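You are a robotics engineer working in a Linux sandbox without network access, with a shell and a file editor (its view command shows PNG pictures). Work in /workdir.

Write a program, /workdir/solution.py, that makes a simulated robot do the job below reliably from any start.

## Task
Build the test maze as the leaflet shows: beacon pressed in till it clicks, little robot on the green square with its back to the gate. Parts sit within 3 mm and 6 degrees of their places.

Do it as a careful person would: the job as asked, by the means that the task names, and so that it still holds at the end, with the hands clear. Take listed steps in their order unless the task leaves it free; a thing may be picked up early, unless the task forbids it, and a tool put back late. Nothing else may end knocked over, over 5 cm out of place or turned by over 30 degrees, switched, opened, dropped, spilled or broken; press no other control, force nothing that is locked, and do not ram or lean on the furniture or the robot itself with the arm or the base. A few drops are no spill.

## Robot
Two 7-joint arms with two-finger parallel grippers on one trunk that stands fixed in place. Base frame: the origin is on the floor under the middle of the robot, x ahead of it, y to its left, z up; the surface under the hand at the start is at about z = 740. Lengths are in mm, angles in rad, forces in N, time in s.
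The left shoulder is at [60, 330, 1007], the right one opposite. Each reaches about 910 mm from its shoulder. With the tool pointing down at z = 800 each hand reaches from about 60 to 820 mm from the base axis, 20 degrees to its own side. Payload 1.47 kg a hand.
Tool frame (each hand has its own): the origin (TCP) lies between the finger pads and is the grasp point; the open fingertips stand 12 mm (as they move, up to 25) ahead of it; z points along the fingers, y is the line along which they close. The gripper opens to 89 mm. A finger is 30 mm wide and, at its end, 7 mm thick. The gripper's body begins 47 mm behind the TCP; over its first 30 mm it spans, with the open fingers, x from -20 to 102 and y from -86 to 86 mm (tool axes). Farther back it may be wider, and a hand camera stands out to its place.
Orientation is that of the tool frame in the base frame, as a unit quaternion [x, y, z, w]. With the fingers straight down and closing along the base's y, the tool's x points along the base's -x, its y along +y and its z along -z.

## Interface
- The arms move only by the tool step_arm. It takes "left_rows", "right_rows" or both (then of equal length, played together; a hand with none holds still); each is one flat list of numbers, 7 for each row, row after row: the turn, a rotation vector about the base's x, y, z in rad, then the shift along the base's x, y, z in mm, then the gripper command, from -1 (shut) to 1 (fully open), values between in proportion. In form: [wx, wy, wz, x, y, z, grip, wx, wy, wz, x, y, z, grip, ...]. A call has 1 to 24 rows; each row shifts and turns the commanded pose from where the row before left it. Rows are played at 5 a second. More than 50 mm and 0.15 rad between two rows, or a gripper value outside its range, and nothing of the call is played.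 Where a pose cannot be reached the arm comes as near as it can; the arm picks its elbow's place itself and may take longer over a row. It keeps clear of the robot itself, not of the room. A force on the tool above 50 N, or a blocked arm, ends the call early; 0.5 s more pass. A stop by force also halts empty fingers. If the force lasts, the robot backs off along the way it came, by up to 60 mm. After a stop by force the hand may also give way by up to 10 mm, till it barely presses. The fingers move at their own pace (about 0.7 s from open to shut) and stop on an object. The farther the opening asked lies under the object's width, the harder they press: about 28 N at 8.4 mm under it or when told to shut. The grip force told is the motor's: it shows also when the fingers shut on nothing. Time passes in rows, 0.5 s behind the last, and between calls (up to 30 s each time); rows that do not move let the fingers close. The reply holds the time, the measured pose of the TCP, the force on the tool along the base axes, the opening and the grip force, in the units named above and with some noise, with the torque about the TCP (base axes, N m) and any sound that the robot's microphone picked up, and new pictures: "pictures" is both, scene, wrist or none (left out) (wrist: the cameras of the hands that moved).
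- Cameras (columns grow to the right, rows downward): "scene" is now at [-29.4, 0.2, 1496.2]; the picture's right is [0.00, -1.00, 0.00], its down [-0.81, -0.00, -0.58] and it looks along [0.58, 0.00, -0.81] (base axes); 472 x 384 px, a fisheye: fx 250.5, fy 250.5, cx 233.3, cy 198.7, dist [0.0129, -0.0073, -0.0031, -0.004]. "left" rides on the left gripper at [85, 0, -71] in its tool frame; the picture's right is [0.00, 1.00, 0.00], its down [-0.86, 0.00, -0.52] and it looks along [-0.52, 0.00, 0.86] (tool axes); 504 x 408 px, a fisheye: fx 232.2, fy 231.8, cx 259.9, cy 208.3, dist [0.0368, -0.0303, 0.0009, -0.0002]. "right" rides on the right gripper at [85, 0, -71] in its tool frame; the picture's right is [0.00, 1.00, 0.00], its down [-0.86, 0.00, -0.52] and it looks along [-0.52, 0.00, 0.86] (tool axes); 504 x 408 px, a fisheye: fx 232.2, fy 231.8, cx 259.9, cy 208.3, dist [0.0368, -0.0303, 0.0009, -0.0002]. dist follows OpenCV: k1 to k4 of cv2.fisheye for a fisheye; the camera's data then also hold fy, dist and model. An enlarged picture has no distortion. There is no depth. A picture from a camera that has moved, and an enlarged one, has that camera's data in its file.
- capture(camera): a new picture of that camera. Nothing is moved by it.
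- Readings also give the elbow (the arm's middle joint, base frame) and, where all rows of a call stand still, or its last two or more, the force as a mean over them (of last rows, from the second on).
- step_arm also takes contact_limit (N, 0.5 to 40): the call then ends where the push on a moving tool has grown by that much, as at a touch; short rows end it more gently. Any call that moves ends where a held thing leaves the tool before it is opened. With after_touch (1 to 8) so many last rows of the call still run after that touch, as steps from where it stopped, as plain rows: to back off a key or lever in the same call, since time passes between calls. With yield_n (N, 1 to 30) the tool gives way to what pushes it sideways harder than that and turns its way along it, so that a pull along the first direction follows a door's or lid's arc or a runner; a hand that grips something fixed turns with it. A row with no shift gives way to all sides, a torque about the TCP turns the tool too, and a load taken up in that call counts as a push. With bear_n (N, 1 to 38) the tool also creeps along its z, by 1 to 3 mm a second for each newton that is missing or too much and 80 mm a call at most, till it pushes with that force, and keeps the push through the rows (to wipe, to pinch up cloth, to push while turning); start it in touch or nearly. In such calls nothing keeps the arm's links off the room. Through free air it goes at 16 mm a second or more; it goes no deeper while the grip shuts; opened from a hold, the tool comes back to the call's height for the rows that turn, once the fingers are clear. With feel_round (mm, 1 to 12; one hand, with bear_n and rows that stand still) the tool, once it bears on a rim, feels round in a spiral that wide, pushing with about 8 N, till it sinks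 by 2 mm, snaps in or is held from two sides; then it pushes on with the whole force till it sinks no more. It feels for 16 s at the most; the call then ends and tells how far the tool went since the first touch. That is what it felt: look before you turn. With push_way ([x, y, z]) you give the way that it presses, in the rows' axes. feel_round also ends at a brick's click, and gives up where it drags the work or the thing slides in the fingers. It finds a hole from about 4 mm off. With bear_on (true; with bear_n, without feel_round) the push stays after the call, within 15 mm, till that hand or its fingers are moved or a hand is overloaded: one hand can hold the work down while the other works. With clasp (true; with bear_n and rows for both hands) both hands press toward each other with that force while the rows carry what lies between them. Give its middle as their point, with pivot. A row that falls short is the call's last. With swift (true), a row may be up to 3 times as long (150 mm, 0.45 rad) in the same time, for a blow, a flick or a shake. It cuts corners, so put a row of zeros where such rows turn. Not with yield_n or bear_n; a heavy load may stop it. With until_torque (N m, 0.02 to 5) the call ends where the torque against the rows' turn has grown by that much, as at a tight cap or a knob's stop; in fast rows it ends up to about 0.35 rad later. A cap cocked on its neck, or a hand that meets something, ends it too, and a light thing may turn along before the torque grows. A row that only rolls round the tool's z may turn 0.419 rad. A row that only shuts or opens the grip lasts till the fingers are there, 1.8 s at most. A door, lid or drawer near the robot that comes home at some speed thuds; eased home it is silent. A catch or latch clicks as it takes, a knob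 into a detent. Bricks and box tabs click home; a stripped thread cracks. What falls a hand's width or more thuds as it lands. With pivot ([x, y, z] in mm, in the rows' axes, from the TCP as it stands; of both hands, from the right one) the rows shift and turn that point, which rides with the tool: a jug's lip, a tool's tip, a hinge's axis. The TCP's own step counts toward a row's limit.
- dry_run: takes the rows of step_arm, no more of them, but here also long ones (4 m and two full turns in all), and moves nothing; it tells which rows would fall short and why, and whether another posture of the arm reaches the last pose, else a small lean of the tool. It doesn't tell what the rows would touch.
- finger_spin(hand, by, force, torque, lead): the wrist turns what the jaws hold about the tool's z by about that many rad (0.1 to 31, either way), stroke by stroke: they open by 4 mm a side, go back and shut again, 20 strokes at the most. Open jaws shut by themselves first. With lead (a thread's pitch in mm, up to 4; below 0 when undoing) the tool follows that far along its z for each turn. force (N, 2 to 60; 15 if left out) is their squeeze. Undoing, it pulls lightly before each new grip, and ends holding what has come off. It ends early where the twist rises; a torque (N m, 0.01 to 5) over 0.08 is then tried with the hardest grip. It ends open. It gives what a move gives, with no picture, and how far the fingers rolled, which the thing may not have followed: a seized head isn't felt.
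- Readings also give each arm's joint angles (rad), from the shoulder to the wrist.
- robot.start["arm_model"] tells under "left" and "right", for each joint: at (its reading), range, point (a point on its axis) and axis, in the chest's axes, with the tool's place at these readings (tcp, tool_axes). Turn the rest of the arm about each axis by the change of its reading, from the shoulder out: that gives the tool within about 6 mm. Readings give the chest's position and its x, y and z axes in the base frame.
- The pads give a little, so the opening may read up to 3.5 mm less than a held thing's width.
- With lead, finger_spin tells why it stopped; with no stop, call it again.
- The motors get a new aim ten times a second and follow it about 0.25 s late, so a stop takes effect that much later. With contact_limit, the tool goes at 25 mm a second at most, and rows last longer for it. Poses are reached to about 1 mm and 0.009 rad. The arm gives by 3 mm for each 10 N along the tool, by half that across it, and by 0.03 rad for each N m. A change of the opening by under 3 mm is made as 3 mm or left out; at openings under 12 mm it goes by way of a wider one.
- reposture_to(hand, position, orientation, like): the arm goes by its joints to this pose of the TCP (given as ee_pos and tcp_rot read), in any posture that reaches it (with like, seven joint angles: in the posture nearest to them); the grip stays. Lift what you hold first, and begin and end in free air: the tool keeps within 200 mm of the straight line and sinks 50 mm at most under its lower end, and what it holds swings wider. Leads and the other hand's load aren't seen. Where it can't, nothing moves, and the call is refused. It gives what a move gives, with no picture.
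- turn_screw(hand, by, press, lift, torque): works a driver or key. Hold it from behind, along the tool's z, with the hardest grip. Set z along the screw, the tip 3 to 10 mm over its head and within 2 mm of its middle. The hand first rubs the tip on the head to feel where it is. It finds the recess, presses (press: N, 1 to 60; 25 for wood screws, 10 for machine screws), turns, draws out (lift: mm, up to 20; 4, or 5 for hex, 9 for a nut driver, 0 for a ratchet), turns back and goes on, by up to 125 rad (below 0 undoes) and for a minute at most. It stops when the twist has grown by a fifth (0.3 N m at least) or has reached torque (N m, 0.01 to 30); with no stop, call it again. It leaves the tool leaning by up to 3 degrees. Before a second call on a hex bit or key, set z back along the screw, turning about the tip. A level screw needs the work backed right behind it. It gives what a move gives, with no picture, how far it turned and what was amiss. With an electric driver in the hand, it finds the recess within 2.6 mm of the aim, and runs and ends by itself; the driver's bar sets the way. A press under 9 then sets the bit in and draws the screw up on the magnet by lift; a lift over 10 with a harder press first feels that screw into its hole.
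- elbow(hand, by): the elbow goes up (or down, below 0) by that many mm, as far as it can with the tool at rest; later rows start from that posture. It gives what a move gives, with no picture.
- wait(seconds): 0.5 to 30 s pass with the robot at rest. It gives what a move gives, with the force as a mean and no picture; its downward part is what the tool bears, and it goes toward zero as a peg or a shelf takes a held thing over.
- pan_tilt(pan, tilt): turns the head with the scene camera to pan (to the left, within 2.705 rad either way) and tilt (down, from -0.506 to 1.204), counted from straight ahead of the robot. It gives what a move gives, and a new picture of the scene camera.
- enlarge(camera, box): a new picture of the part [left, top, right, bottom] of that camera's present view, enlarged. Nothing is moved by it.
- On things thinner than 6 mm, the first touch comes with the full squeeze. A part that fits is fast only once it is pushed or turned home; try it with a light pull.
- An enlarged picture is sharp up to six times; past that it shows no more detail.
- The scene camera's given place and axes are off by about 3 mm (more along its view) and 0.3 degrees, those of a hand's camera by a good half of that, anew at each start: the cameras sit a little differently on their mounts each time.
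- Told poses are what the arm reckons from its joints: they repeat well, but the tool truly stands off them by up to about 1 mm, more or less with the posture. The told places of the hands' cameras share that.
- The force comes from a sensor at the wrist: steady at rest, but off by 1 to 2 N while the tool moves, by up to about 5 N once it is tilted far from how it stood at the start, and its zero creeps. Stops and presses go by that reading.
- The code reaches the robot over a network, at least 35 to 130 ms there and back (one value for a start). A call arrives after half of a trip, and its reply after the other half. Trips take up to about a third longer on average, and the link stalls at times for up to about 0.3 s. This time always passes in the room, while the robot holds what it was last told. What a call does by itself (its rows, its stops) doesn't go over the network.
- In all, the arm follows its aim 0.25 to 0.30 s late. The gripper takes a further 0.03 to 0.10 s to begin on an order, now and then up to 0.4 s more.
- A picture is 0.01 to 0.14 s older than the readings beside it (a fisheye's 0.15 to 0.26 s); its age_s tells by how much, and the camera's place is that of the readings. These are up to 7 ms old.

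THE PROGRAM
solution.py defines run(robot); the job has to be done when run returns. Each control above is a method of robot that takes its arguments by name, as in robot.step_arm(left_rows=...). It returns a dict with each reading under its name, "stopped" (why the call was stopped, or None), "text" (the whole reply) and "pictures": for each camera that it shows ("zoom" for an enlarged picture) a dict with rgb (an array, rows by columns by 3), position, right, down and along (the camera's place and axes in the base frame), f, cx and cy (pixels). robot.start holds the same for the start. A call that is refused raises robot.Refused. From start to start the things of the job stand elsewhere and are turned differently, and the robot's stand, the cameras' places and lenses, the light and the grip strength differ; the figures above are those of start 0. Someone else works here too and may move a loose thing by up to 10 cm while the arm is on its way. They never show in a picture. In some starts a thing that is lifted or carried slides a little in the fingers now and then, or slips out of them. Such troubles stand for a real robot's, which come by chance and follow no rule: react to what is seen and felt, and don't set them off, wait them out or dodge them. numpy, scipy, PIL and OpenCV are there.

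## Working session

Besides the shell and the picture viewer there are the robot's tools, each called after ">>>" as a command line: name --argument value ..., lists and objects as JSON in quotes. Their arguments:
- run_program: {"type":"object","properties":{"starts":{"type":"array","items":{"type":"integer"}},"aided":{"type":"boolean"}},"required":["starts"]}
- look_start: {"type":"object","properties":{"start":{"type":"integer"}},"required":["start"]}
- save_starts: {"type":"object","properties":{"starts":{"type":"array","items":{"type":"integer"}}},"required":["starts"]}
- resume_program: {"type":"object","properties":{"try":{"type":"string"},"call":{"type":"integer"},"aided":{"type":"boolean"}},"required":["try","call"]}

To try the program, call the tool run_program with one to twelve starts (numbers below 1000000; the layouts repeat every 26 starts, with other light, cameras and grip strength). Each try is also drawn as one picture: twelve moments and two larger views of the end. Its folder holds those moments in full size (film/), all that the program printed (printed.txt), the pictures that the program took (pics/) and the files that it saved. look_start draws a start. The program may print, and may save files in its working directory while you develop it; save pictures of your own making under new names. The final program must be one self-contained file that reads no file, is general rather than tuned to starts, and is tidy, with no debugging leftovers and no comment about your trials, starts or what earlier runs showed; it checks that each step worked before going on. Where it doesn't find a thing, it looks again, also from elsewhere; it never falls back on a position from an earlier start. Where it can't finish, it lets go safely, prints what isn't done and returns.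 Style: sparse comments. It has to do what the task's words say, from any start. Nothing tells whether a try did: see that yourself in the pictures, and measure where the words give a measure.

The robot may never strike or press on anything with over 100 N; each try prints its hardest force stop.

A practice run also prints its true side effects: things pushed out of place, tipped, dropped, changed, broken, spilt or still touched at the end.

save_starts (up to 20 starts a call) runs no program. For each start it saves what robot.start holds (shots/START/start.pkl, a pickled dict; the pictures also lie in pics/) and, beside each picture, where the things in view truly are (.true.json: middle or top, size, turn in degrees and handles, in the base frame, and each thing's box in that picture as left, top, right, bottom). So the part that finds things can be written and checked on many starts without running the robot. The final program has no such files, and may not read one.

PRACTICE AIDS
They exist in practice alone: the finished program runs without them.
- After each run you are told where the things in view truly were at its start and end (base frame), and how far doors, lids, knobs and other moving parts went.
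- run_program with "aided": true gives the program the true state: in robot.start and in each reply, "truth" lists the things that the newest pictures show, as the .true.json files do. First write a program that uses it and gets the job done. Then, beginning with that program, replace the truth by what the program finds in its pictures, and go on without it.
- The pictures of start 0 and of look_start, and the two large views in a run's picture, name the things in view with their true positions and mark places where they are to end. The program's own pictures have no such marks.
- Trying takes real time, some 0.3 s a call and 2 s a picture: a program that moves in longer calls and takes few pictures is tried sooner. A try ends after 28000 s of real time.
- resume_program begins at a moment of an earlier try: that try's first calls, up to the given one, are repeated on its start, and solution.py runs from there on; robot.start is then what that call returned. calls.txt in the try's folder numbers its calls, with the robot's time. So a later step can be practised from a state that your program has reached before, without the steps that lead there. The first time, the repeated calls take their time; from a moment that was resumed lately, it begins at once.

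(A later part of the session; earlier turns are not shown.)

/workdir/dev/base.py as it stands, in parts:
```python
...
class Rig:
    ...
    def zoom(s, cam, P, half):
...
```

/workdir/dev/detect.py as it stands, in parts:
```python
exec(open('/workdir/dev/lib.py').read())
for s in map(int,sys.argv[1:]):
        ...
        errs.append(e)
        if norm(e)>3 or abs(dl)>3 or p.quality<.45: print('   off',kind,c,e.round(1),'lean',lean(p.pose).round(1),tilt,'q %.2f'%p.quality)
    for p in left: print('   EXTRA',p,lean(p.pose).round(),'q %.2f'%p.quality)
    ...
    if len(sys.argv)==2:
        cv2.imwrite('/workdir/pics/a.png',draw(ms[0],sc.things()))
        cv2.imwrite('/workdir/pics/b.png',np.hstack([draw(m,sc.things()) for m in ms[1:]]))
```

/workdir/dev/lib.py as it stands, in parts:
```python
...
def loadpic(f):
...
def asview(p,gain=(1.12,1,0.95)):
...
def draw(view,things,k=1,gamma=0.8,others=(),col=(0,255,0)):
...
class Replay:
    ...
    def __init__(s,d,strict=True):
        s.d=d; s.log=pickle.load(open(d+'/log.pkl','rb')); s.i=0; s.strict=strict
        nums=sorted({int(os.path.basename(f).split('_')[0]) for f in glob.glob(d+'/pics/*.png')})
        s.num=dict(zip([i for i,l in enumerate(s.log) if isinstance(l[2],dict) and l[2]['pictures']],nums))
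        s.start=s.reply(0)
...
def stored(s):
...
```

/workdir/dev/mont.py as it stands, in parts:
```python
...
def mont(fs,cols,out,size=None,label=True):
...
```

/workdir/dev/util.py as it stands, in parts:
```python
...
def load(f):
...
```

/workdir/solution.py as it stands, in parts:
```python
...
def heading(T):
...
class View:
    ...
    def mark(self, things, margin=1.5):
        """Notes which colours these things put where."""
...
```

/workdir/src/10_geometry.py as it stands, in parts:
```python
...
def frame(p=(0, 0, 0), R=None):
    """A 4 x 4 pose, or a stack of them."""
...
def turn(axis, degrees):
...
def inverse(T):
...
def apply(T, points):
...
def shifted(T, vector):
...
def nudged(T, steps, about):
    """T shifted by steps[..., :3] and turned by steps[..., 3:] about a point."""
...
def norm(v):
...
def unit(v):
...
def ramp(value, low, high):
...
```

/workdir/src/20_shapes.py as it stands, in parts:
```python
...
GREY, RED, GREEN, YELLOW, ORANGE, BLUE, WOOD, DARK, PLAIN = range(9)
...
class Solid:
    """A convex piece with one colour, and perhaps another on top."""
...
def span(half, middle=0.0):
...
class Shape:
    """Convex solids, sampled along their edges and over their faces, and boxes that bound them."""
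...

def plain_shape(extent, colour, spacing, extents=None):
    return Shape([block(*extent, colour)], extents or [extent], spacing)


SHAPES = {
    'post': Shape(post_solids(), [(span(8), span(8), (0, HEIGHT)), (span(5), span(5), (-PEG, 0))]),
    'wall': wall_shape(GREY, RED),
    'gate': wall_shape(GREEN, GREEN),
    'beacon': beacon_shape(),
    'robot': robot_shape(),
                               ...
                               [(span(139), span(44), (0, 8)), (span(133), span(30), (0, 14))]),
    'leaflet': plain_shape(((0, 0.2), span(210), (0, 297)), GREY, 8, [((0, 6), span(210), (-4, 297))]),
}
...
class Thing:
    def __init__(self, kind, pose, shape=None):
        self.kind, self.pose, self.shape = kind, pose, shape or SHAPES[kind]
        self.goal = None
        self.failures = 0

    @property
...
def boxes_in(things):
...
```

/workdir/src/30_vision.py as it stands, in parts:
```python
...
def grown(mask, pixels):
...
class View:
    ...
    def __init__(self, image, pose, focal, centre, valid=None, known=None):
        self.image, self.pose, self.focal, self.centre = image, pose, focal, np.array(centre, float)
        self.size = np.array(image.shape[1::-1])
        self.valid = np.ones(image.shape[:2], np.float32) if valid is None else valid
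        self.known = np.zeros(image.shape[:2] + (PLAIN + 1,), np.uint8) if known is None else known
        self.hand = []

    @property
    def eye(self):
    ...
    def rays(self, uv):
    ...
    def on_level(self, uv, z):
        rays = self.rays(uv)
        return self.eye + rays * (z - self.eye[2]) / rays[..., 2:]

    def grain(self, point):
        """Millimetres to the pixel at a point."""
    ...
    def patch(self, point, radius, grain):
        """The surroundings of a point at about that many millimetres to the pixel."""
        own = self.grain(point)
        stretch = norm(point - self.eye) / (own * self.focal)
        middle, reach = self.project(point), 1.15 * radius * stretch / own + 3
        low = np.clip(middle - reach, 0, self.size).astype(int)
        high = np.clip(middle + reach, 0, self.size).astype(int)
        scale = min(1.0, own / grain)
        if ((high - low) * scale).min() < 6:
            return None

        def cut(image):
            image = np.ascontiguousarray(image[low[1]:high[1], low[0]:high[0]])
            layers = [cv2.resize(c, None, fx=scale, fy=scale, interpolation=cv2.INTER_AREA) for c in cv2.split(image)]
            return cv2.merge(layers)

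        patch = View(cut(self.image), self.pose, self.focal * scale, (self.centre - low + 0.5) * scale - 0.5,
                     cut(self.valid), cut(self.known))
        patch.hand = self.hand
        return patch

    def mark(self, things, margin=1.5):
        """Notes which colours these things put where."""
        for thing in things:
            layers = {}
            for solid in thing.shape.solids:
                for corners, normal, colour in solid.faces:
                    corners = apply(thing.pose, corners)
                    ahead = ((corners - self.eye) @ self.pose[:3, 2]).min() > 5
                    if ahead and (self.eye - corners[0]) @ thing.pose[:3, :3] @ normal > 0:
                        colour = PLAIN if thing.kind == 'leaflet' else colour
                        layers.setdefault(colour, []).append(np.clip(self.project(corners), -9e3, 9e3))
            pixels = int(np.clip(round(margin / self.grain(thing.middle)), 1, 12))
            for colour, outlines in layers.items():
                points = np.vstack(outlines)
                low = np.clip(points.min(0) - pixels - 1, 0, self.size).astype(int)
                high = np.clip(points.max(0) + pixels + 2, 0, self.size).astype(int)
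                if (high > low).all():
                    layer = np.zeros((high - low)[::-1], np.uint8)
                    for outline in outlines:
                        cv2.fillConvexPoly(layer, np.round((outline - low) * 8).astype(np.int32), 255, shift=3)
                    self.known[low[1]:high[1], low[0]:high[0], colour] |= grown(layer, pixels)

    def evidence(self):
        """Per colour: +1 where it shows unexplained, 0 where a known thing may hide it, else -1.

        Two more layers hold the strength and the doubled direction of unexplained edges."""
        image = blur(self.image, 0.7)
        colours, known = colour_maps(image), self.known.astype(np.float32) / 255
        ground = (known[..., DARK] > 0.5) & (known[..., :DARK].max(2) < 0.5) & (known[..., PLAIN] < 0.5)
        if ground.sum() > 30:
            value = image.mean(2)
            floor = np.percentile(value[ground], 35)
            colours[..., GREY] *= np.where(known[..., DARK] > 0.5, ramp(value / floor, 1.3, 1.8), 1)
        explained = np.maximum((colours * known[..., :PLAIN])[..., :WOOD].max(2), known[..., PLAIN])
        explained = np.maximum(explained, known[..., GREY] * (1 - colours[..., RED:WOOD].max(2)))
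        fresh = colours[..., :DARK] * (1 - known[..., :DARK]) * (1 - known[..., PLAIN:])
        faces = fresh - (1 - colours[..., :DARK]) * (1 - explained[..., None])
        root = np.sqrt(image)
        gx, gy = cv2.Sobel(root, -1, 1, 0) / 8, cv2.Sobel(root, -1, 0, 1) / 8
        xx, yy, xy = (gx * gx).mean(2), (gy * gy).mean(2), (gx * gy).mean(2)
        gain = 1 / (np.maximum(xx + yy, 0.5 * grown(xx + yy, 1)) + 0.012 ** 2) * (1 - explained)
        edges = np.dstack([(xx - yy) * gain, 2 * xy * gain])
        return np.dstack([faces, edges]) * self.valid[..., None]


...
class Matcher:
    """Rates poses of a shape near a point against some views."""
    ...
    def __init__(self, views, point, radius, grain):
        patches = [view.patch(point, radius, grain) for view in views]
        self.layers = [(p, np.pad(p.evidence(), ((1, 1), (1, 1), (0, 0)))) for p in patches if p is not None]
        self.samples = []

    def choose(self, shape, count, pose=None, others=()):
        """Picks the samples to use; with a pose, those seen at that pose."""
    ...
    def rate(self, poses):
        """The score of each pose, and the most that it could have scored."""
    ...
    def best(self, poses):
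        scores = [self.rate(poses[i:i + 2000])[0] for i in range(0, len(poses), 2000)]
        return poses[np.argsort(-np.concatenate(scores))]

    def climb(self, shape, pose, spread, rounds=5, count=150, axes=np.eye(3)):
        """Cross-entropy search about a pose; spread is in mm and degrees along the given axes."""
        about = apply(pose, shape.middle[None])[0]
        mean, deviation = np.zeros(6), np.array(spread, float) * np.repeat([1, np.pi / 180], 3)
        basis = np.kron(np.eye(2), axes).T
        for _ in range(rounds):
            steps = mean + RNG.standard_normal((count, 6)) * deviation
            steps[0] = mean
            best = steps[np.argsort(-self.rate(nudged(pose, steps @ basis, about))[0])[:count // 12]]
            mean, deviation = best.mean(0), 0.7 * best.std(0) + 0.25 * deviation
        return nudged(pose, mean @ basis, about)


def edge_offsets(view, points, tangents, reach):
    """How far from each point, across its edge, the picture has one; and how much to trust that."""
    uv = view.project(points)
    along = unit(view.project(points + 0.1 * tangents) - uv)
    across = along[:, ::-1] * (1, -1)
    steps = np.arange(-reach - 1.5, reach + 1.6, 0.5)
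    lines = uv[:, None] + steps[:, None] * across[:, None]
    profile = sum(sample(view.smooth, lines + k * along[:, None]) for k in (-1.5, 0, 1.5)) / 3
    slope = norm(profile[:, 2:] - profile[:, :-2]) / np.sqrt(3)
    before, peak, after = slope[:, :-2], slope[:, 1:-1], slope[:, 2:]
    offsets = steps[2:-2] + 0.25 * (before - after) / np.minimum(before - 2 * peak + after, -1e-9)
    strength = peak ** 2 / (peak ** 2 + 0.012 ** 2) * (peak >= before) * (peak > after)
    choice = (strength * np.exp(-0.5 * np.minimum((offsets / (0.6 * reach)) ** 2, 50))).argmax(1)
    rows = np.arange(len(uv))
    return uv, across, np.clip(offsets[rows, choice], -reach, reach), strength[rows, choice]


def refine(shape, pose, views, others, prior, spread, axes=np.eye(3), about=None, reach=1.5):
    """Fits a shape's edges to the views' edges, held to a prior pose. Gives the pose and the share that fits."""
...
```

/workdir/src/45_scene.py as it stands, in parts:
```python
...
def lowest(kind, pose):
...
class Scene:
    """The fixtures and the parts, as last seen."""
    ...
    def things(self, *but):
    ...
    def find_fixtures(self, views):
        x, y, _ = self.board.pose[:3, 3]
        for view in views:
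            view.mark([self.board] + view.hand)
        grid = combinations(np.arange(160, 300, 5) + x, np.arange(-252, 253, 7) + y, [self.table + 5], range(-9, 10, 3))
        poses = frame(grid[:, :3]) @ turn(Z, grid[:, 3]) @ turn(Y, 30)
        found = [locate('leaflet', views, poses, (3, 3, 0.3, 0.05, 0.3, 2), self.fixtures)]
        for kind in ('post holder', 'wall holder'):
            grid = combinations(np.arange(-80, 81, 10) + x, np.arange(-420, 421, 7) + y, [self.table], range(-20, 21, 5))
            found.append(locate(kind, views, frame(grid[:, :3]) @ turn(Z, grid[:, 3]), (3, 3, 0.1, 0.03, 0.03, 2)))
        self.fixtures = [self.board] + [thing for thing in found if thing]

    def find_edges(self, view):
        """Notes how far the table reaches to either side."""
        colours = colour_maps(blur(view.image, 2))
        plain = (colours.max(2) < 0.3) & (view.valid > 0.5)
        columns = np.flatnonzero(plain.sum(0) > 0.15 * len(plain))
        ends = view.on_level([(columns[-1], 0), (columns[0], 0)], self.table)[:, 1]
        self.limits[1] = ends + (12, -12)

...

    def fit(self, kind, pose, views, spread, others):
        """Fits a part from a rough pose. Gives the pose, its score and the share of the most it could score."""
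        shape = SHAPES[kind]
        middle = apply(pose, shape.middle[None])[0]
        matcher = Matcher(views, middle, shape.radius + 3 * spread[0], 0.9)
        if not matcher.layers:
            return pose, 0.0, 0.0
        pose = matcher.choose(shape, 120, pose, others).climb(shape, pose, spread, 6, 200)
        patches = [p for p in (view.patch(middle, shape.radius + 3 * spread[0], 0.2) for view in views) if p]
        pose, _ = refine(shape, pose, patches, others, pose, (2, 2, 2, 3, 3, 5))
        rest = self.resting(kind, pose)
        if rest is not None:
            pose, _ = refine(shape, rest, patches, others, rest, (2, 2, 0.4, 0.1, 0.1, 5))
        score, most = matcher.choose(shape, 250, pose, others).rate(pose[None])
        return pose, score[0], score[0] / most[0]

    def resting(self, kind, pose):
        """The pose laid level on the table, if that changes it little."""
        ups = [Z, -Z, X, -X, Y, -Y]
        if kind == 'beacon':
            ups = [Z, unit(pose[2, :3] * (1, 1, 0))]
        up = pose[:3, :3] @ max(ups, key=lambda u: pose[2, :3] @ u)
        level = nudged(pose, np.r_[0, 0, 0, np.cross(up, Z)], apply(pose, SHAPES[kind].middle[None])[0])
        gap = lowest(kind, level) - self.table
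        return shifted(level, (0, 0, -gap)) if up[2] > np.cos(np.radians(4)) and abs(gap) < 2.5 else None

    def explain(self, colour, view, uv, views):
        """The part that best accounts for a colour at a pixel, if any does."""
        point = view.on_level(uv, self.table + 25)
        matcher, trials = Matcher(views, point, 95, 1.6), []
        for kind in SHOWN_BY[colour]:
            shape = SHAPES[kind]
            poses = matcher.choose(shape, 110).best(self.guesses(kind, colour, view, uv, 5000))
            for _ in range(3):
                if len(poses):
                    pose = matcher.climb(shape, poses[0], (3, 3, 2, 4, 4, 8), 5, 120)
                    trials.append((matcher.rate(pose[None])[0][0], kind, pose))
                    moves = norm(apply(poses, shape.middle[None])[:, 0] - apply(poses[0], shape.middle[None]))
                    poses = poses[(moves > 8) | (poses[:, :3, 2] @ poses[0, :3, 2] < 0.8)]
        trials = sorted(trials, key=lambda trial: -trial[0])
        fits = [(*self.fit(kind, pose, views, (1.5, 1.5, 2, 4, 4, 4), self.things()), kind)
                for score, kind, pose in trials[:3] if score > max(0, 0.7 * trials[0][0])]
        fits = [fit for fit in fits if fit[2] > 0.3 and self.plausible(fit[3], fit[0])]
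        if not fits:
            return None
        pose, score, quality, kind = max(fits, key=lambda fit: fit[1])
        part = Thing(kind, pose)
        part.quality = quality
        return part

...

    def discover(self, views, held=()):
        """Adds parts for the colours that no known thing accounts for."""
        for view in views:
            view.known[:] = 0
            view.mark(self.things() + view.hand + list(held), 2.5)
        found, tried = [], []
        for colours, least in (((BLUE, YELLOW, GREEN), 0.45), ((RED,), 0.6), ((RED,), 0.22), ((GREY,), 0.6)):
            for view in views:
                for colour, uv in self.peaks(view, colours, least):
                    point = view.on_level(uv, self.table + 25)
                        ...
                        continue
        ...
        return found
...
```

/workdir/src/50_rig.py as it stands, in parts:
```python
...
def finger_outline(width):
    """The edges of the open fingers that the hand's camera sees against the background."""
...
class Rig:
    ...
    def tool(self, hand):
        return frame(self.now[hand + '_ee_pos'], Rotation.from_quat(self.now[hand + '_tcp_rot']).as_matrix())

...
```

View /workdir/pics/m.png

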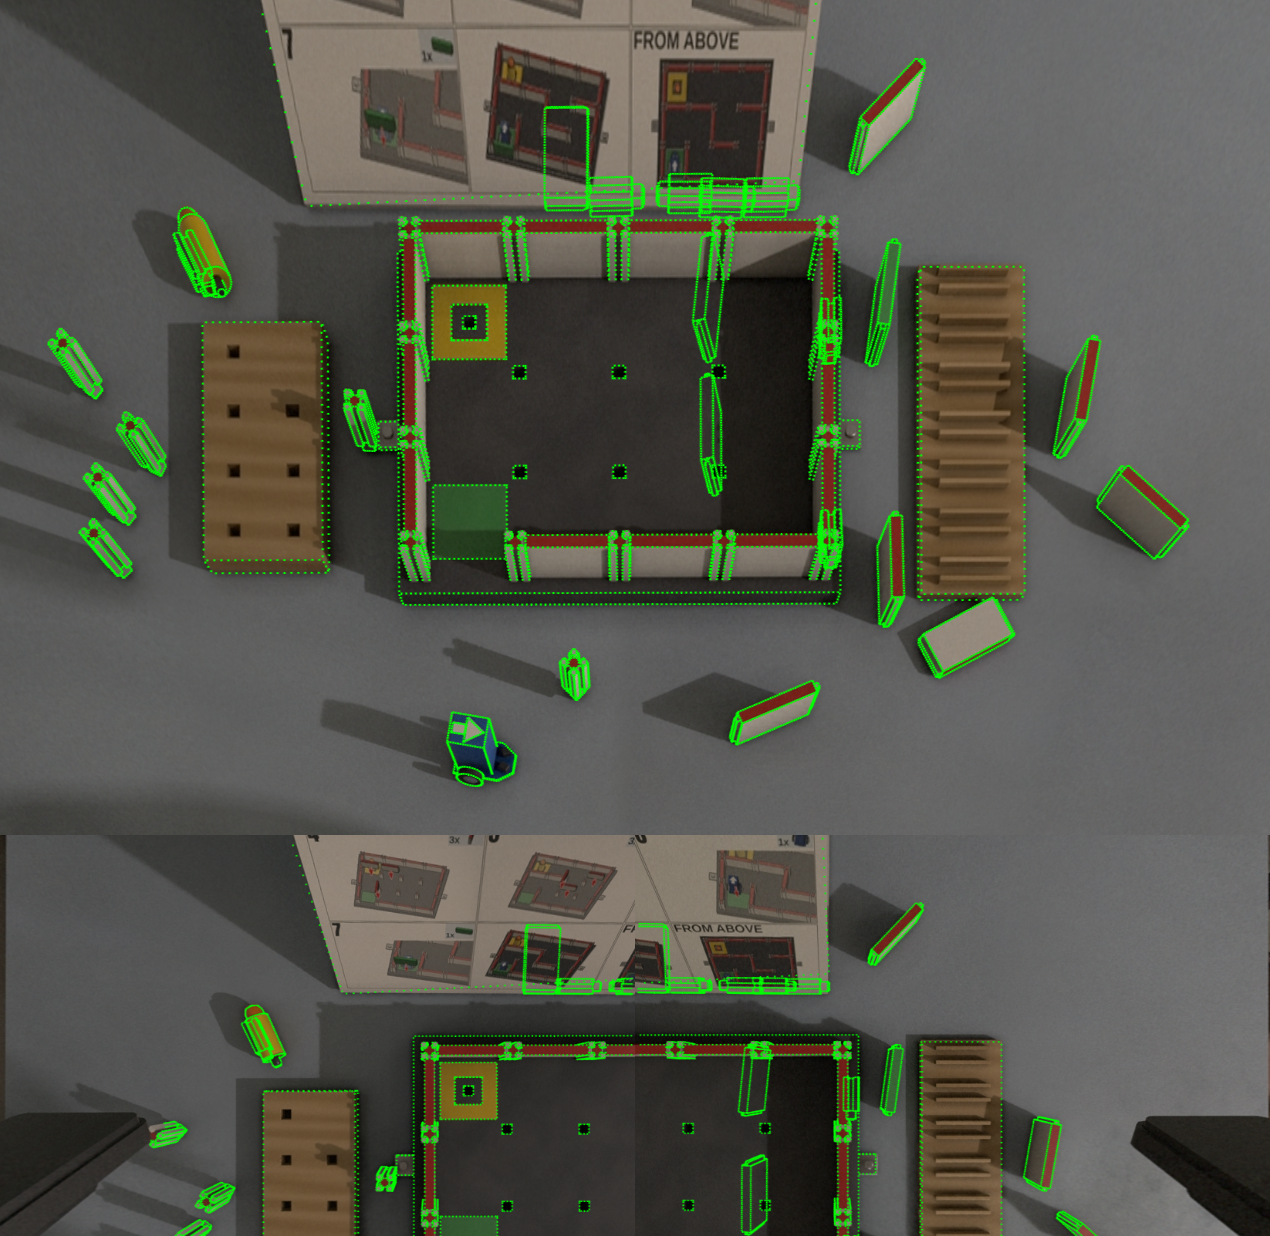

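```bash
cd /workdir && python3 - <<'E'
s=open('src/20_shapes.py').read()
s+='''

def clearance(boxes, halves, others, cap=15.0, sweep=0.0):
    """The gap, up to cap, between each set of boxes and some things; with sweep, also on their way straight up."""
    fixed, sizes = boxes_in(others)
    halves = np.broadcast_to(halves, boxes.shape[:-2] + (3,))
    extent, fixed_extent = ((abs(b[..., :3, :3]) @ h[..., None])[..., 0] for b, h in ((boxes, halves), (fixed, sizes)))
    low, high = boxes[..., :3, 3] - extent - cap, boxes[..., :3, 3] + extent + cap + sweep * Z
    fixed_low, fixed_high = fixed[:, :3, 3] - fixed_extent, fixed[:, :3, 3] + fixed_extent
    near = np.flatnonzero(((low.min((0, 1)) < fixed_high) & (high.max((0, 1)) > fixed_low)).all(1))
    touching = np.ones(low.shape[:2] + near.shape, bool)
    for k in range(3):
        touching &= (low[..., k, None] < fixed_high[near, k]) & (high[..., k, None] > fixed_low[near, k])
    n, k, j = np.nonzero(touching)
    A, B = boxes[n, k].astype(np.float32), fixed[near[j]].astype(np.float32)
    a, b = np.swapaxes(A[:, :3, :3], 1, 2), np.swapaxes(B[:, :3, :3], 1, 2)
    directions = np.concatenate([b, np.broadcast_to(np.float32(Z), b[:, :1].shape)], 1)
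    axes = np.concatenate([a, b, np.cross(a[:, :, None], directions[:, None]).reshape(-1, 12, 3)], 1)
    usable, axes = norm(axes) > 0.05, unit(axes)
    reach = (abs(axes @ A[:, :3, :3]) @ halves[n, k, :, None] + abs(axes @ B[:, :3, :3]) @ sizes[near[j], :, None])[..., 0]
    apart, rise = (axes @ (A - B)[:, :3, 3:])[..., 0], sweep * axes[..., 2]
    gaps = np.maximum(apart + np.minimum(rise, 0), -apart - np.maximum(rise, 0)) - reach
    least = np.full(len(boxes), cap)
    np.minimum.at(least, n, np.where(usable, gaps, -1e9).max(1))
    return least


def part_clearance(kind, poses, others, **options):
    return clearance(poses[:, None] @ SHAPES[kind].boxes, SHAPES[kind].halves, others, **options)


'''
s=s.replace("\n\n\n\n\ndef clearance","\n\n\ndef clearance")
open('src/20_shapes.py','w').write(s)

s=open('src/30_vision.py').read()
s=s.replace("""        self.hand = []

""","""        self.hand, self.floor = [], None

""")
s=s.replace("        patch.hand = self.hand\n","        patch.hand, patch.floor = self.hand, self.floor\n")
s=s.replace("""|= grown(layer, pixels)

""","""|= grown(layer, pixels)
        known = self.known[::4, ::4]
        ground = (known[..., DARK] > 0) & (known.sum(2) == 255) & (self.valid[::4, ::4] > 0.5)
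        if ground.sum() > 50:
            self.floor = np.percentile(self.image[::4, ::4][ground].mean(1), 80)

""")
s=s.replace("""        ground = (known[..., DARK] > 0.5) & (known[..., :DARK].max(2) < 0.5) & (known[..., PLAIN] < 0.5)
        if ground.sum() > 30:
            value = image.mean(2)
            floor = np.percentile(value[ground], 35)
            colours[..., GREY] *= np.where(known[..., DARK] > 0.5, ramp(value / floor, 1.3, 1.8), 1)
""","""        unsure = 0.0
        if self.floor:
            unsure = known[..., DARK] * colours[..., GREY] * ramp(image.mean(2) / self.floor, 1.7, 1.3)
            colours[..., GREY] -= unsure
""")
s=s.replace("""        root = np.sqrt(image)
""","""        faces[..., GREY] = np.minimum(faces[..., GREY] + 0.7 * unsure, fresh[..., GREY])
        root = np.sqrt(image)
""")
s=s.replace("""        self.samples = []
        for view, _ in self.layers:""","""        self.samples, self.local = [], pose is not None
        for view, _ in self.layers:""")
s=s.replace("""        self.samples = []

    def choose""","""        self.samples, self.local = [], False

    def choose""")
s=s.replace("""        scores = [self.rate(poses[i:i + 2000])[0] for i in range(0, len(poses), 2000)]
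        return poses[np.argsort(-np.concatenate(scores))]
""","""        return poses[self.ranking(poses)]

    def ranking(self, poses):
        score, most = np.hstack([self.rate(poses[i:i + 2000]) for i in range(0, len(poses) + 1, 2000)])
        return np.argsort(-score / most if self.local else -score)
""")
s=s.replace("steps[np.argsort(-self.rate(nudged(pose, steps @ basis, about))[0])[:count // 12]]","steps[self.ranking(nudged(pose, steps @ basis, about))[:count // 12]]")
s=s.replace("        return self.eye + rays * (z - self.eye[2]) / rays[..., 2:]","        return self.eye + rays * (z - self.eye[2]) / np.minimum(rays[..., 2:], -0.05)")
s=s.replace("""np.minimum((offsets / (0.6 * reach)) ** 2, 50)""","""np.minimum((offsets / (0.6 * reach)) ** 2, 50)""")
open('src/30_vision.py','w').write(s)

s=open('src/45_scene.py').read()
a=s.index("    def fit(self"); b=s.index("    def explain(")
s=s[:a]+'''    def fit(self, kind, pose, views, spread, others):
        """A part fitted from a rough pose, with its score and the share of the most that it could score."""
        shape, part = SHAPES[kind], Thing(kind, pose)
        radius = shape.radius + 3 * spread[0]
        matcher = Matcher(views, part.middle, radius, 0.9)
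        if not matcher.layers:
            return part
        patches = [patch for patch in (view.patch(part.middle, radius, 0.2) for view in views) if patch]
        pose = matcher.choose(shape, 120, pose, others).climb(shape, pose, spread, 6, 200)
        pose, share = refine(shape, pose, patches, others, pose, (2, 2, 2, 3, 3, 5))
        level = self.resting(kind, pose, min(patches, key=lambda patch: patch.grain(part.middle)).eye)
        if level is not None:
            level = matcher.climb(shape, level, (1.5, 1.5, 0, 0, 0, 3), 4, 120)
            level, level_share = refine(shape, level, patches, others, level, (2, 2, 0.4, 0.1, 0.1, 5))
            propped = part_clearance(kind, level[None], others)[0] < 1.5
            if level_share > share - (0.03 if propped else 0.15):
                pose, share = level, level_share
        score, most = matcher.choose(shape, 250, pose, others).rate(pose[None])
        part.pose, part.score, part.quality = pose, score[0], (score[0] / most[0] + share) / 2
        part.share = share
        return part

    def resting(self, kind, pose, eye):
        """The pose laid level on the table as the eye would see it, if that changes it little."""
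        ups = [Z, unit(pose[2, :3] * (1, 1, 0))] if kind == 'beacon' else [Z, -Z, X, -X, Y, -Y]
        up = pose[:3, :3] @ max(ups, key=lambda u: pose[2, :3] @ u)
        middle = apply(pose, SHAPES[kind].middle[None])[0]
        level = nudged(pose, np.r_[0, 0, 0, np.cross(up, Z)], middle)
        gap, sight = lowest(kind, level) - self.table, eye - middle
        if up[2] > np.cos(np.radians(15)) and abs(gap) < 7:
            return shifted(level, -gap * sight / sight[2])
        return None

'''+s[b:]
a=s.index("        fits = [(*self.fit"); b=s.index("    def discover(")
s=s[:a]+'''        parts = [self.fit(kind, pose, views, (1.5, 1.5, 2, 4, 4, 4), self.things())
                 for score, kind, pose in trials[:3] if score > max(0, 0.7 * trials[0][0])]
        return max(filter(self.plausible, parts), key=lambda part: part.score, default=None)

    def plausible(self, part):
        """Whether a part fits the pictures, is over the table and isn't inside something else."""
        place = part.middle[:2]
        body = (part.pose @ part.shape.boxes[:1])[None]
        return (part.quality > 0.4 and ((self.limits[:, 0] < place) & (place < self.limits[:, 1])).all()
                and lowest(part.kind, part.pose) > self.table - 5
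                and clearance(body, part.shape.halves[0], self.things(part))[0] > -5)

'''+s[b:]
s=s.replace("        self.limits[1] = ends + (12, -12)","        self.limits[1] = ends + (10, -10)")
open('src/45_scene.py','w').write(s)
s=open('src/20_shapes.py').read()
s=s.replace("        self.failures = 0\n","        self.failures, self.score, self.quality = 0, 0.0, 0.0\n")
open('src/20_shapes.py','w').write(s)
s=open('dev/detect.py').read()
s=s.replace("'q %.2f'%p.quality","'q %.2f s %.2f'%(p.quality,p.share)").replace("p.quality<.45","p.quality<.5")
open('dev/detect.py','w').write(s)
E
(python3 dev/detect.py 0 1 2 3 4 5 6 > /tmp/o1 2>&1 & python3 dev/detect.py 7 8 9 10 11 12 > /tmp/o2 2>&1; wait; cat /tmp/o1 /tmp/o2)
```

```text
0 t 4.3 15.6 [-638  619] [('leaf', 191.0, 120.0, -3.1), ('post', -16.0, 300.0, -0.0), ('wall', -1.0, -301.0, 0.1)]
   EXTRA wall at [943, -80, 746] 81.0 q 0.75 s 0.68
1 t 3.5 13.6 [-628  634] [('leaf', 177.0, 28.0, 2.4), ('post', -16.0, 300.0, 0.0), ('wall', -1.0, -300.0, 0.1)]
   off post [600. 421. 763.] [-1.9  0.2  0. ] lean 0.0 0 q 0.43 s 0.42
   off wall [ 895. -265.  758.] [-3.   1.2  1.5] lean 0.0 0 q 0.80 s 0.78
2 t 3.6 19.4 [-641  630] [('leaf', 192.0, 57.0, -0.5), ('post', -16.0, 300.0, 0.1), ('wall', -2.0, -301.0, -0.1)]
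   MISSING robot [338. 115. 766.] 171.0 0
3 t 3.2 17.7 [-592  633] [('leaf', 183.0, 27.0, 2.3), ('post', -16.0, 300.0, -0.0), ('wall', -2.0, -301.0, 0.0)]
   off post [691. 444. 763.] [-2.4  0.1 -0.2] lean 0.0 0 q 0.42 s 0.38
   off gate [413. -53. 758.] [ 3.7 -1.1  0.2] lean 15.1 0 q 0.61 s 0.58
   EXTRA post at [841, -108, 746] 89.0 q 0.44 s 0.51
   EXTRA post at [843, -36, 747] 94.0 q 0.41 s 0.51
4 t 3.8 18.7 [-633  589] [('leaf', 196.0, -0.0, 0.0), ('post', -16.0, 300.0, 0.0), ('wall', -1.0, -300.0, 0.3)]
   off post [778. 123. 763.] [-1. -0. -0.] lean 0.0 0 q 0.48 s 0.61
   MISSING post [316. 286. 763.] -76.0 0
   EXTRA beacon at [777, 50, 752] 90.0 q 0.63 s 0.64
5 t 4.0 33.4 [-636  637] [('leaf', 231.0, 23.0, -6.0), ('post', -16.0, 300.0, -0.0), ('wall', -1.0, -300.0, 0.2)]
   off post [397.  54. 763.] [-0.3  0.5  7.7] lean 179.3 0 q 0.53 s 0.71
   EXTRA wall at [829, 42, 746] 101.0 q 0.44 s 0.38
   EXTRA post at [819, -37, 750] 91.0 q 0.44 s 0.48
   EXTRA post at [826, 106, 750] 85.0 q 0.44 s 0.39
   EXTRA wall at [827, 193, 749] 81.0 q 0.53 s 0.41
   EXTRA wall at [942, 248, 759] 171.0 q 0.48 s 0.47
6 t 3.0 16.7 [-538  640] [('leaf', 187.0, 46.0, -0.1), ('post', -16.0, 300.0, -0.0), ('wall', -1.0, -300.0, 0.1)]
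   MISSING gate [ 416. -160.  758.] 0.0 0
   EXTRA gate at [399, -161, 764] 20.0 q 0.44 s 0.41
   EXTRA wall at [943, -50, 745] 90.0 q 0.58 s 0.59
7 t 4.6 14.7 [-588  648] [('leaf', 196.0, 69.0, -0.5), ('post', -16.0, 300.0, -0.0), ('wall', -1.0, -300.0, 0.0)]
   off post [553. 448. 763.] [-2.1  1.7 -0.2] lean 0.0 0 q 0.40 s 0.38
   off post [640. 457. 763.] [-0.4 -0.6 -0.3] lean 0.0 0 q 0.43 s 0.43
   EXTRA wall at [945, -73, 745] 90.0 q 0.56 s 0.61
8 t 3.5 23.1 [-636  633] [('leaf', 221.0, -3.0, -0.9), ('post', -16.0, 300.0, -0.0), ('wall', -1.0, -300.0, 0.1)]
   off post [510. 513. 763.] [0.6 1.2 0. ] lean 0.0 0 q 0.44 s 0.45
   EXTRA post at [819, -90, 750] 89.0 q 0.44 s 0.53
   EXTRA post at [819, 188, 749] 87.0 q 0.47 s 0.46
   EXTRA post at [819, 135, 749] 89.0 q 0.42 s 0.39
   EXTRA post at [819, 89, 750] 90.0 q 0.43 s 0.38
   EXTRA post at [819, 8, 750] 89.0 q 0.48 s 0.51
   EXTRA post at [820, -41, 745] 90.0 q 0.46 s 0.46
   EXTRA post at [819, -128, 749] 91.0 q 0.45 s 0.49
   EXTRA wall at [942, 208, 747] 86.0 q 0.47 s 0.56
9 t 2.4 24.7 [-634  592] [('leaf', 191.0, 38.0, -0.2), ('post', -36.0, -305.0, 0.0), ('wall', -2.0, -299.0, 0.0)]
   EXTRA post at [793, -157, 747] 89.0 q 0.49 s 0.57
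   EXTRA post at [793, -97, 748] 92.0 q 0.45 s 0.55
   EXTRA post at [791, -30, 751] 96.0 q 0.46 s 0.49
   EXTRA post at [792, -195, 747] 93.0 q 0.42 s 0.45
   EXTRA post at [936, 217, 760] 172.0 q 0.44 s 0.42
   EXTRA wall at [862, 196, 746] 85.0 q 0.46 s 0.51
10 t 3.7 14.0 [-629  638] [('leaf', 199.0, 3.0, 1.2), ('post', -16.0, 300.0, -0.0), ('wall', -2.0, -301.0, -0.0)]
   off post [463. 442. 763.] [ 0.7 -0.2 -0.1] lean 0.0 0 q 0.40 s 0.42
11 t 3.9 41.8 [-638  540] [('leaf', 245.0, -18.0, -8.9), ('post', -23.0, -305.0, -0.0), ('wall', -1.0, -300.0, 0.1)]
   off robot [375. -21. 766.] [ 5.8 -3.1  3.8] lean 10.5 0 q 0.52 s 0.51
   EXTRA post at [822, -261, 749] 90.0 q 0.41 s 0.47
   EXTRA wall at [828, -122, 745] 90.0 q 0.44 s 0.34
   EXTRA wall at [835, -32, 745] 90.0 q 0.42 s 0.26
   EXTRA post at [817, -194, 750] 89.0 q 0.45 s 0.45
   EXTRA wall at [819, 53, 745] 90.0 q 0.48 s 0.34
   EXTRA post at [952, 94, 766] 164.0 q 0.46 s 0.45
   EXTRA post at [807, -13, 745] 90.0 q 0.45 s 0.50
12 t 3.2 14.4 [-592  627] [('leaf', 192.0, 46.0, -2.3), ('post', -16.0, 300.0, -0.0), ('wall', -1.0, -301.0, 0.1)]
   off gate [338. -28. 758.] [4.3 0.3 3.6] lean 15.8 0 q 0.69 s 0.78
   EXTRA post at [959, -112, 748] 90.0 q 0.60 s 0.62
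```

```bash
cd /workdir && cat > /tmp/a.py <<'E'
exec(open('/workdir/dev/lib.py').read())
ims=[]
for s,k,p in ((0,2,(930,-80,760)),(7,2,(930,-80,760)),(8,1,(930,210,760)),(11,1,(930,110,760))):
    ms,B=stored(s)
    ims.append(draw(ms[k].patch(np.array(p,float),90,0.5),[],k=1.6,gamma=0.6))
for f in ('runs/004_start0/film.png',):
    pass
mont(ims,4,'/workdir/pics/a.png')
E
python3 /tmp/a.py; ls runs/011_start37/film | head -20
```

```text
00_0s.png
01_6s.png
02_6s.png
03_12s.png
04_20s.png
05_20s.png
06_27s.png
07_27s.png
08_33s.png
09_40s.png
10_40s.png
11_40s.png
```

View /workdir/pics/a.png

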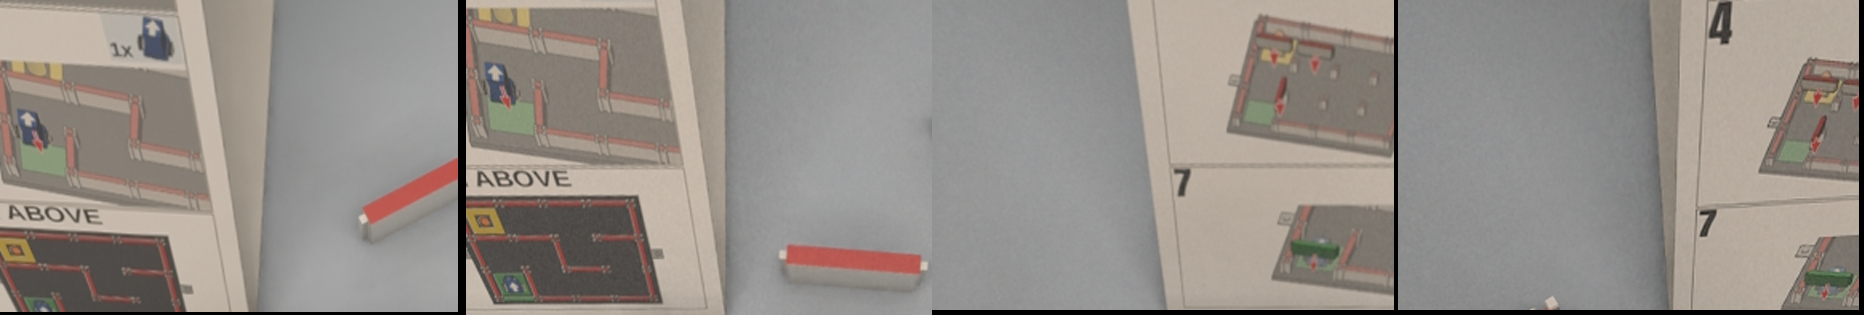

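```bash
cd /workdir && python3 - <<'E'
s=open('src/20_shapes.py').read()
s=s.replace("""def plain_shape(""","""def leaflet_shape():
    \"\"\"A sheet on a wedge; z runs up the sheet. Only its margin has a sure colour.\"\"\"
    shape = Shape([Solid([(x, y, z) for x, z in ((0, 0), (0, 297), (4, -2), (133, 74)) for y in span(210)], GREY)],
                  [((0, 133), span(210), (-3, 297))], spacing=4.0)
    _, y, z, facing = shape.spots[:, :4].T
    shape.spots = shape.spots[(facing < -0.99) & ((abs(y) > 196) | (z < 10))]
    shape.edges = shape.edges[shape.edges[:, 0] < 0.1]
    return shape


def plain_shape(""")
s=s.replace("plain_shape(((0, 0.2), span(210), (0, 297)), GREY, 8, [((0, 6), span(210), (-4, 297))])","leaflet_shape()")
open('src/20_shapes.py','w').write(s)
s=open('src/45_scene.py').read()
s=s.replace("[self.table + 5], range(-9, 10, 3))","[self.table + 5], range(-8, 9, 2))")
s=s.replace("""        for kind in ('post holder', 'wall holder'):
""","""        for kind in ('wall holder', 'post holder'):
""")
s=s.replace("""(3, 3, 0.1, 0.03, 0.03, 2)))
""","""(3, 3, 0.1, 0.03, 0.03, 2)))
            for view in views:
                view.mark(filter(None, found), 3)
""")
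s=s.replace("up[2] > np.cos(np.radians(15)) and abs(gap) < 7","up[2] > np.cos(np.radians(25)) and abs(gap) < 10")
s=s.replace("(0.03 if propped else 0.15)","(0.03 if propped else 0.25)")
s=s.replace("        return max(filter(self.plausible, parts), key=lambda part: part.score, default=None)","""        parts = [part for part in parts if part.quality > (0.5 if colour == GREY else 0.28) and self.plausible(part)]
        return max(parts, key=lambda part: part.score, default=None)""")
s=s.replace("""a part fits the pictures, is over""","""a part is over""").replace("(part.quality > 0.4 and ((self.limits","(((self.limits")
open('src/45_scene.py','w').write(s)
E
cat > /tmp/a.py <<'E'
exec(open('/workdir/dev/lib.py').read())
for s in range(13):
    ms,B=stored(s); t=time.time()
    sc=Scene(Thing('board',B)); sc.find_edges(ms[0]); sc.find_fixtures(ms); t1=time.time()-t
    print(s,'t %.1f'%(t1),[(f.kind[:4],*(f.pose[:2,3]-B[:2,3]).round().tolist(),round(float(heading(f.pose)),1)) for f in sc.fixtures[1:]])
E
python3 /tmp/a.py; ls runs/008_start0/pics/*zoom.png | wc -l; grep -n "def run" -A45 runs/008_start0/solution.py | tail -28 | cut -c1-200
```

```text
0 t 2.1 [('leaf', 191.0, 120.0, -3.1), ('wall', -1.0, -301.0, 0.1), ('post', -16.0, 300.0, -0.0)]
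1 t 2.3 [('leaf', 186.0, 27.0, 2.9), ('wall', -1.0, -300.0, 0.1), ('post', -16.0, 300.0, 0.0)]
2 t 2.4 [('leaf', 192.0, 58.0, -0.5), ('wall', -2.0, -301.0, -0.1), ('post', -16.0, 300.0, 0.1)]
3 t 2.1 [('leaf', 182.0, 30.0, -0.5), ('wall', -2.0, -301.0, 0.0), ('post', -16.0, 300.0, -0.0)]
4 t 2.0 [('leaf', 196.0, -0.0, 0.1), ('wall', -1.0, -300.0, 0.3), ('post', -16.0, 300.0, 0.0)]
5 t 2.0 [('leaf', 196.0, 16.0, 1.8), ('wall', -1.0, -300.0, 0.3), ('post', -16.0, 300.0, -0.0)]
6 t 2.0 [('leaf', 182.0, 45.0, -0.0), ('wall', -1.0, -300.0, 0.1), ('post', -16.0, 300.0, -0.0)]
7 t 2.3 [('leaf', 198.0, 69.0, -0.1), ('wall', -1.0, -300.0, 0.0), ('post', -16.0, 300.0, -0.0)]
8 t 2.3 [('leaf', 196.0, -0.0, 0.0), ('wall', -1.0, -300.0, 0.1), ('post', -16.0, 300.0, -0.0)]
9 t 2.0 [('leaf', 182.0, 45.0, -0.4), ('wall', -2.0, -301.0, -0.0), ('post', -16.0, 300.0, -0.0)]
10 t 2.0 [('leaf', 199.0, 3.0, 1.2), ('wall', -2.0, -301.0, -0.0), ('post', -16.0, 300.0, -0.0)]
11 t 1.8 [('leaf', 190.0, -22.0, 3.5), ('wall', -1.0, -300.0, 0.1), ('post', -16.0, 300.0, 0.0)]
12 t 2.2 [('leaf', 192.0, 46.0, -2.3), ('wall', -1.0, -301.0, 0.1), ('post', -16.0, 300.0, -0.0)]
23
39-    import pickle
40-    g = Rig(robot); log=[]
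41-    def keep(tag): log.append((tag,{k:v for k,v in g.r.items() if k!='pictures'}))
42-    def look(h, P, dist, tilt, yaw, half):
43-        R = Rot.from_euler('z', yaw, degrees=True)*Rot.from_euler('y', -(tilt-31.2), degrees=True)*DOWN
44-        along = R.apply([-0.518,0,0.855])
45-        p = np.array(P)-dist*along-R.apply([85,0,-71])
46-        p0,_ = g.pose(h)
47-        g.move(h, [p[0],p[1],max(p[2],900)], R)
48-        g.move(h, p, R)
49-        g.r=robot.wait(seconds=0.5); keep('look')
50-        return g.zoom(h, P, half)
51-    for h,s in (('left',1),('right',-1)):
52-        g.move(h,[400,s*420,900]); g.r=robot.wait(seconds=0.5); keep('fingers')
53-        robot.enlarge(camera=h,box=[110,215,410,380])
54-        robot.enlarge(camera=h,box=[110,230,210,340])
55-        robot.enlarge(camera=h,box=[310,230,410,340])
56-        g.move(h,grip=30/89*2-1); g.r=robot.wait(seconds=0.5); keep('fingers30')
57-        robot.enlarge(camera=h,box=[200,210,320,330])
58-        g.move(h,grip=1)
59-    if abs(robot.start['left_ee_pos'][0]-447.2)<0.5:
60-        for P,half in (([530,497,766],50),([435,416,752],55)):
61-            for tilt,yaw in ((45,0),(40,-70),(45,-130),(45,-200),(15,-100)):
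62-                look('left',P,210,tilt,yaw,half)
63-            g.move('left',[500,400,900],Rot.from_euler('z',-100,degrees=True)*DOWN)
64-        for tilt,yaw in ((40,0),(45,60),(45,120),(45,190),(15,100)):
65-            look('right',[389,-220,758],210,tilt,yaw,55)
66-    pickle.dump(log,open('log.pkl','wb'))
```

```bash
cd /workdir && cat > dev/close.py <<'E'
exec(open('/workdir/dev/lib.py').read())
d='/workdir/runs/008_start0'
fs=sorted(glob.glob(d+'/pics/*zoom.png')); log=pickle.load(open(d+'/log.pkl','rb'))
def toolof(r,h): return frame(r[h+'_ee_pos'],Rotation.from_quat(r[h+'_tcp_rot']).as_matrix())
cor={}
for h,k,l in (('left',1,0),('right',5,2)):
    V=[asview(loadpic(f)) for f in fs[k:k+2]]; tool=toolof(log[l][1],h); shape=finger_outline(88.8)
    for v in V: v.image=np.sqrt(v.image)
    m=Matcher(V,tool[:3,3],200,.5).choose(shape,200,tool); cam=V[0].pose
    p=m.climb(shape,tool,(2,2,4,0,0,0),7,400,cam[:3,:3]); p,sh=refine(shape,p,V,[],tool,(2,2,4,.17,.17,.17),cam[:3,:3],cam[:3,3],1.0)
    cor[h]=inverse(cam)@tool@inverse(p)@cam
CV={}
for name,k,h in (('robot',8,'left'),('beacon',13,'left'),('wall',18,'right')):
    CV[name]=[asview(loadpic(f)) for f in fs[k:k+5]]
    for v in CV[name]: v.pose=v.pose@cor[h]
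TP={'robot':frame((530,497,740))@turn(Z,137),'wall':frame((389,-220,740))@turn(Z,60),'beacon':frame((435,416,752))@turn(Z,-176)@turn(Y,90)@frame((0,0,-26))}
def show(name,shape,poses,half,k=1.5,out='/workdir/pics/a.png',cols=3):
    ims=[]
    for v,p in zip(CV[name],poses):
        pv=v.patch(apply(p,shape.middle[None])[0],half,0.01)
        ims.append(draw(pv,[Thing(name,p,shape)],k=560/pv.size.max(),gamma=0.6))
    mont(ims,cols,out)
E
cat > /tmp/a.py <<'E'
exec(open('/workdir/dev/close.py').read())
for name,half in (('robot',36),('beacon',38)):
    sh=SHAPES[name]; P=TP[name]
    P=Matcher(CV[name],P[:3,3],70,.6).choose(sh,200,P).climb(sh,P,(2,2,.1,0,0,3))
    ps=[refine(sh,P,[v],[],P,(.7,.7,.3,.2,.2,.5))[0] for v in CV[name]]
    print([apply(p,sh.middle[None])[0] for p in ps])
    show(name,sh,ps,half,out=f'/workdir/pics/{name}.png')
E
python3 /tmp/a.py
```

```text
[array([527.88, 498.64, 765.77]), array([527.74, 498.74, 765.69]), array([527.68, 498.75, 765.68]), array([527.67, 498.76, 765.7 ]), array([527.64, 498.76, 765.73])]
[array([434.96, 415.78, 751.48]), array([434.35, 416.37, 751.48]), array([434.29, 416.48, 751.45]), array([434.24, 416.59, 751.42]), array([434.18, 416.51, 751.49])]
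```

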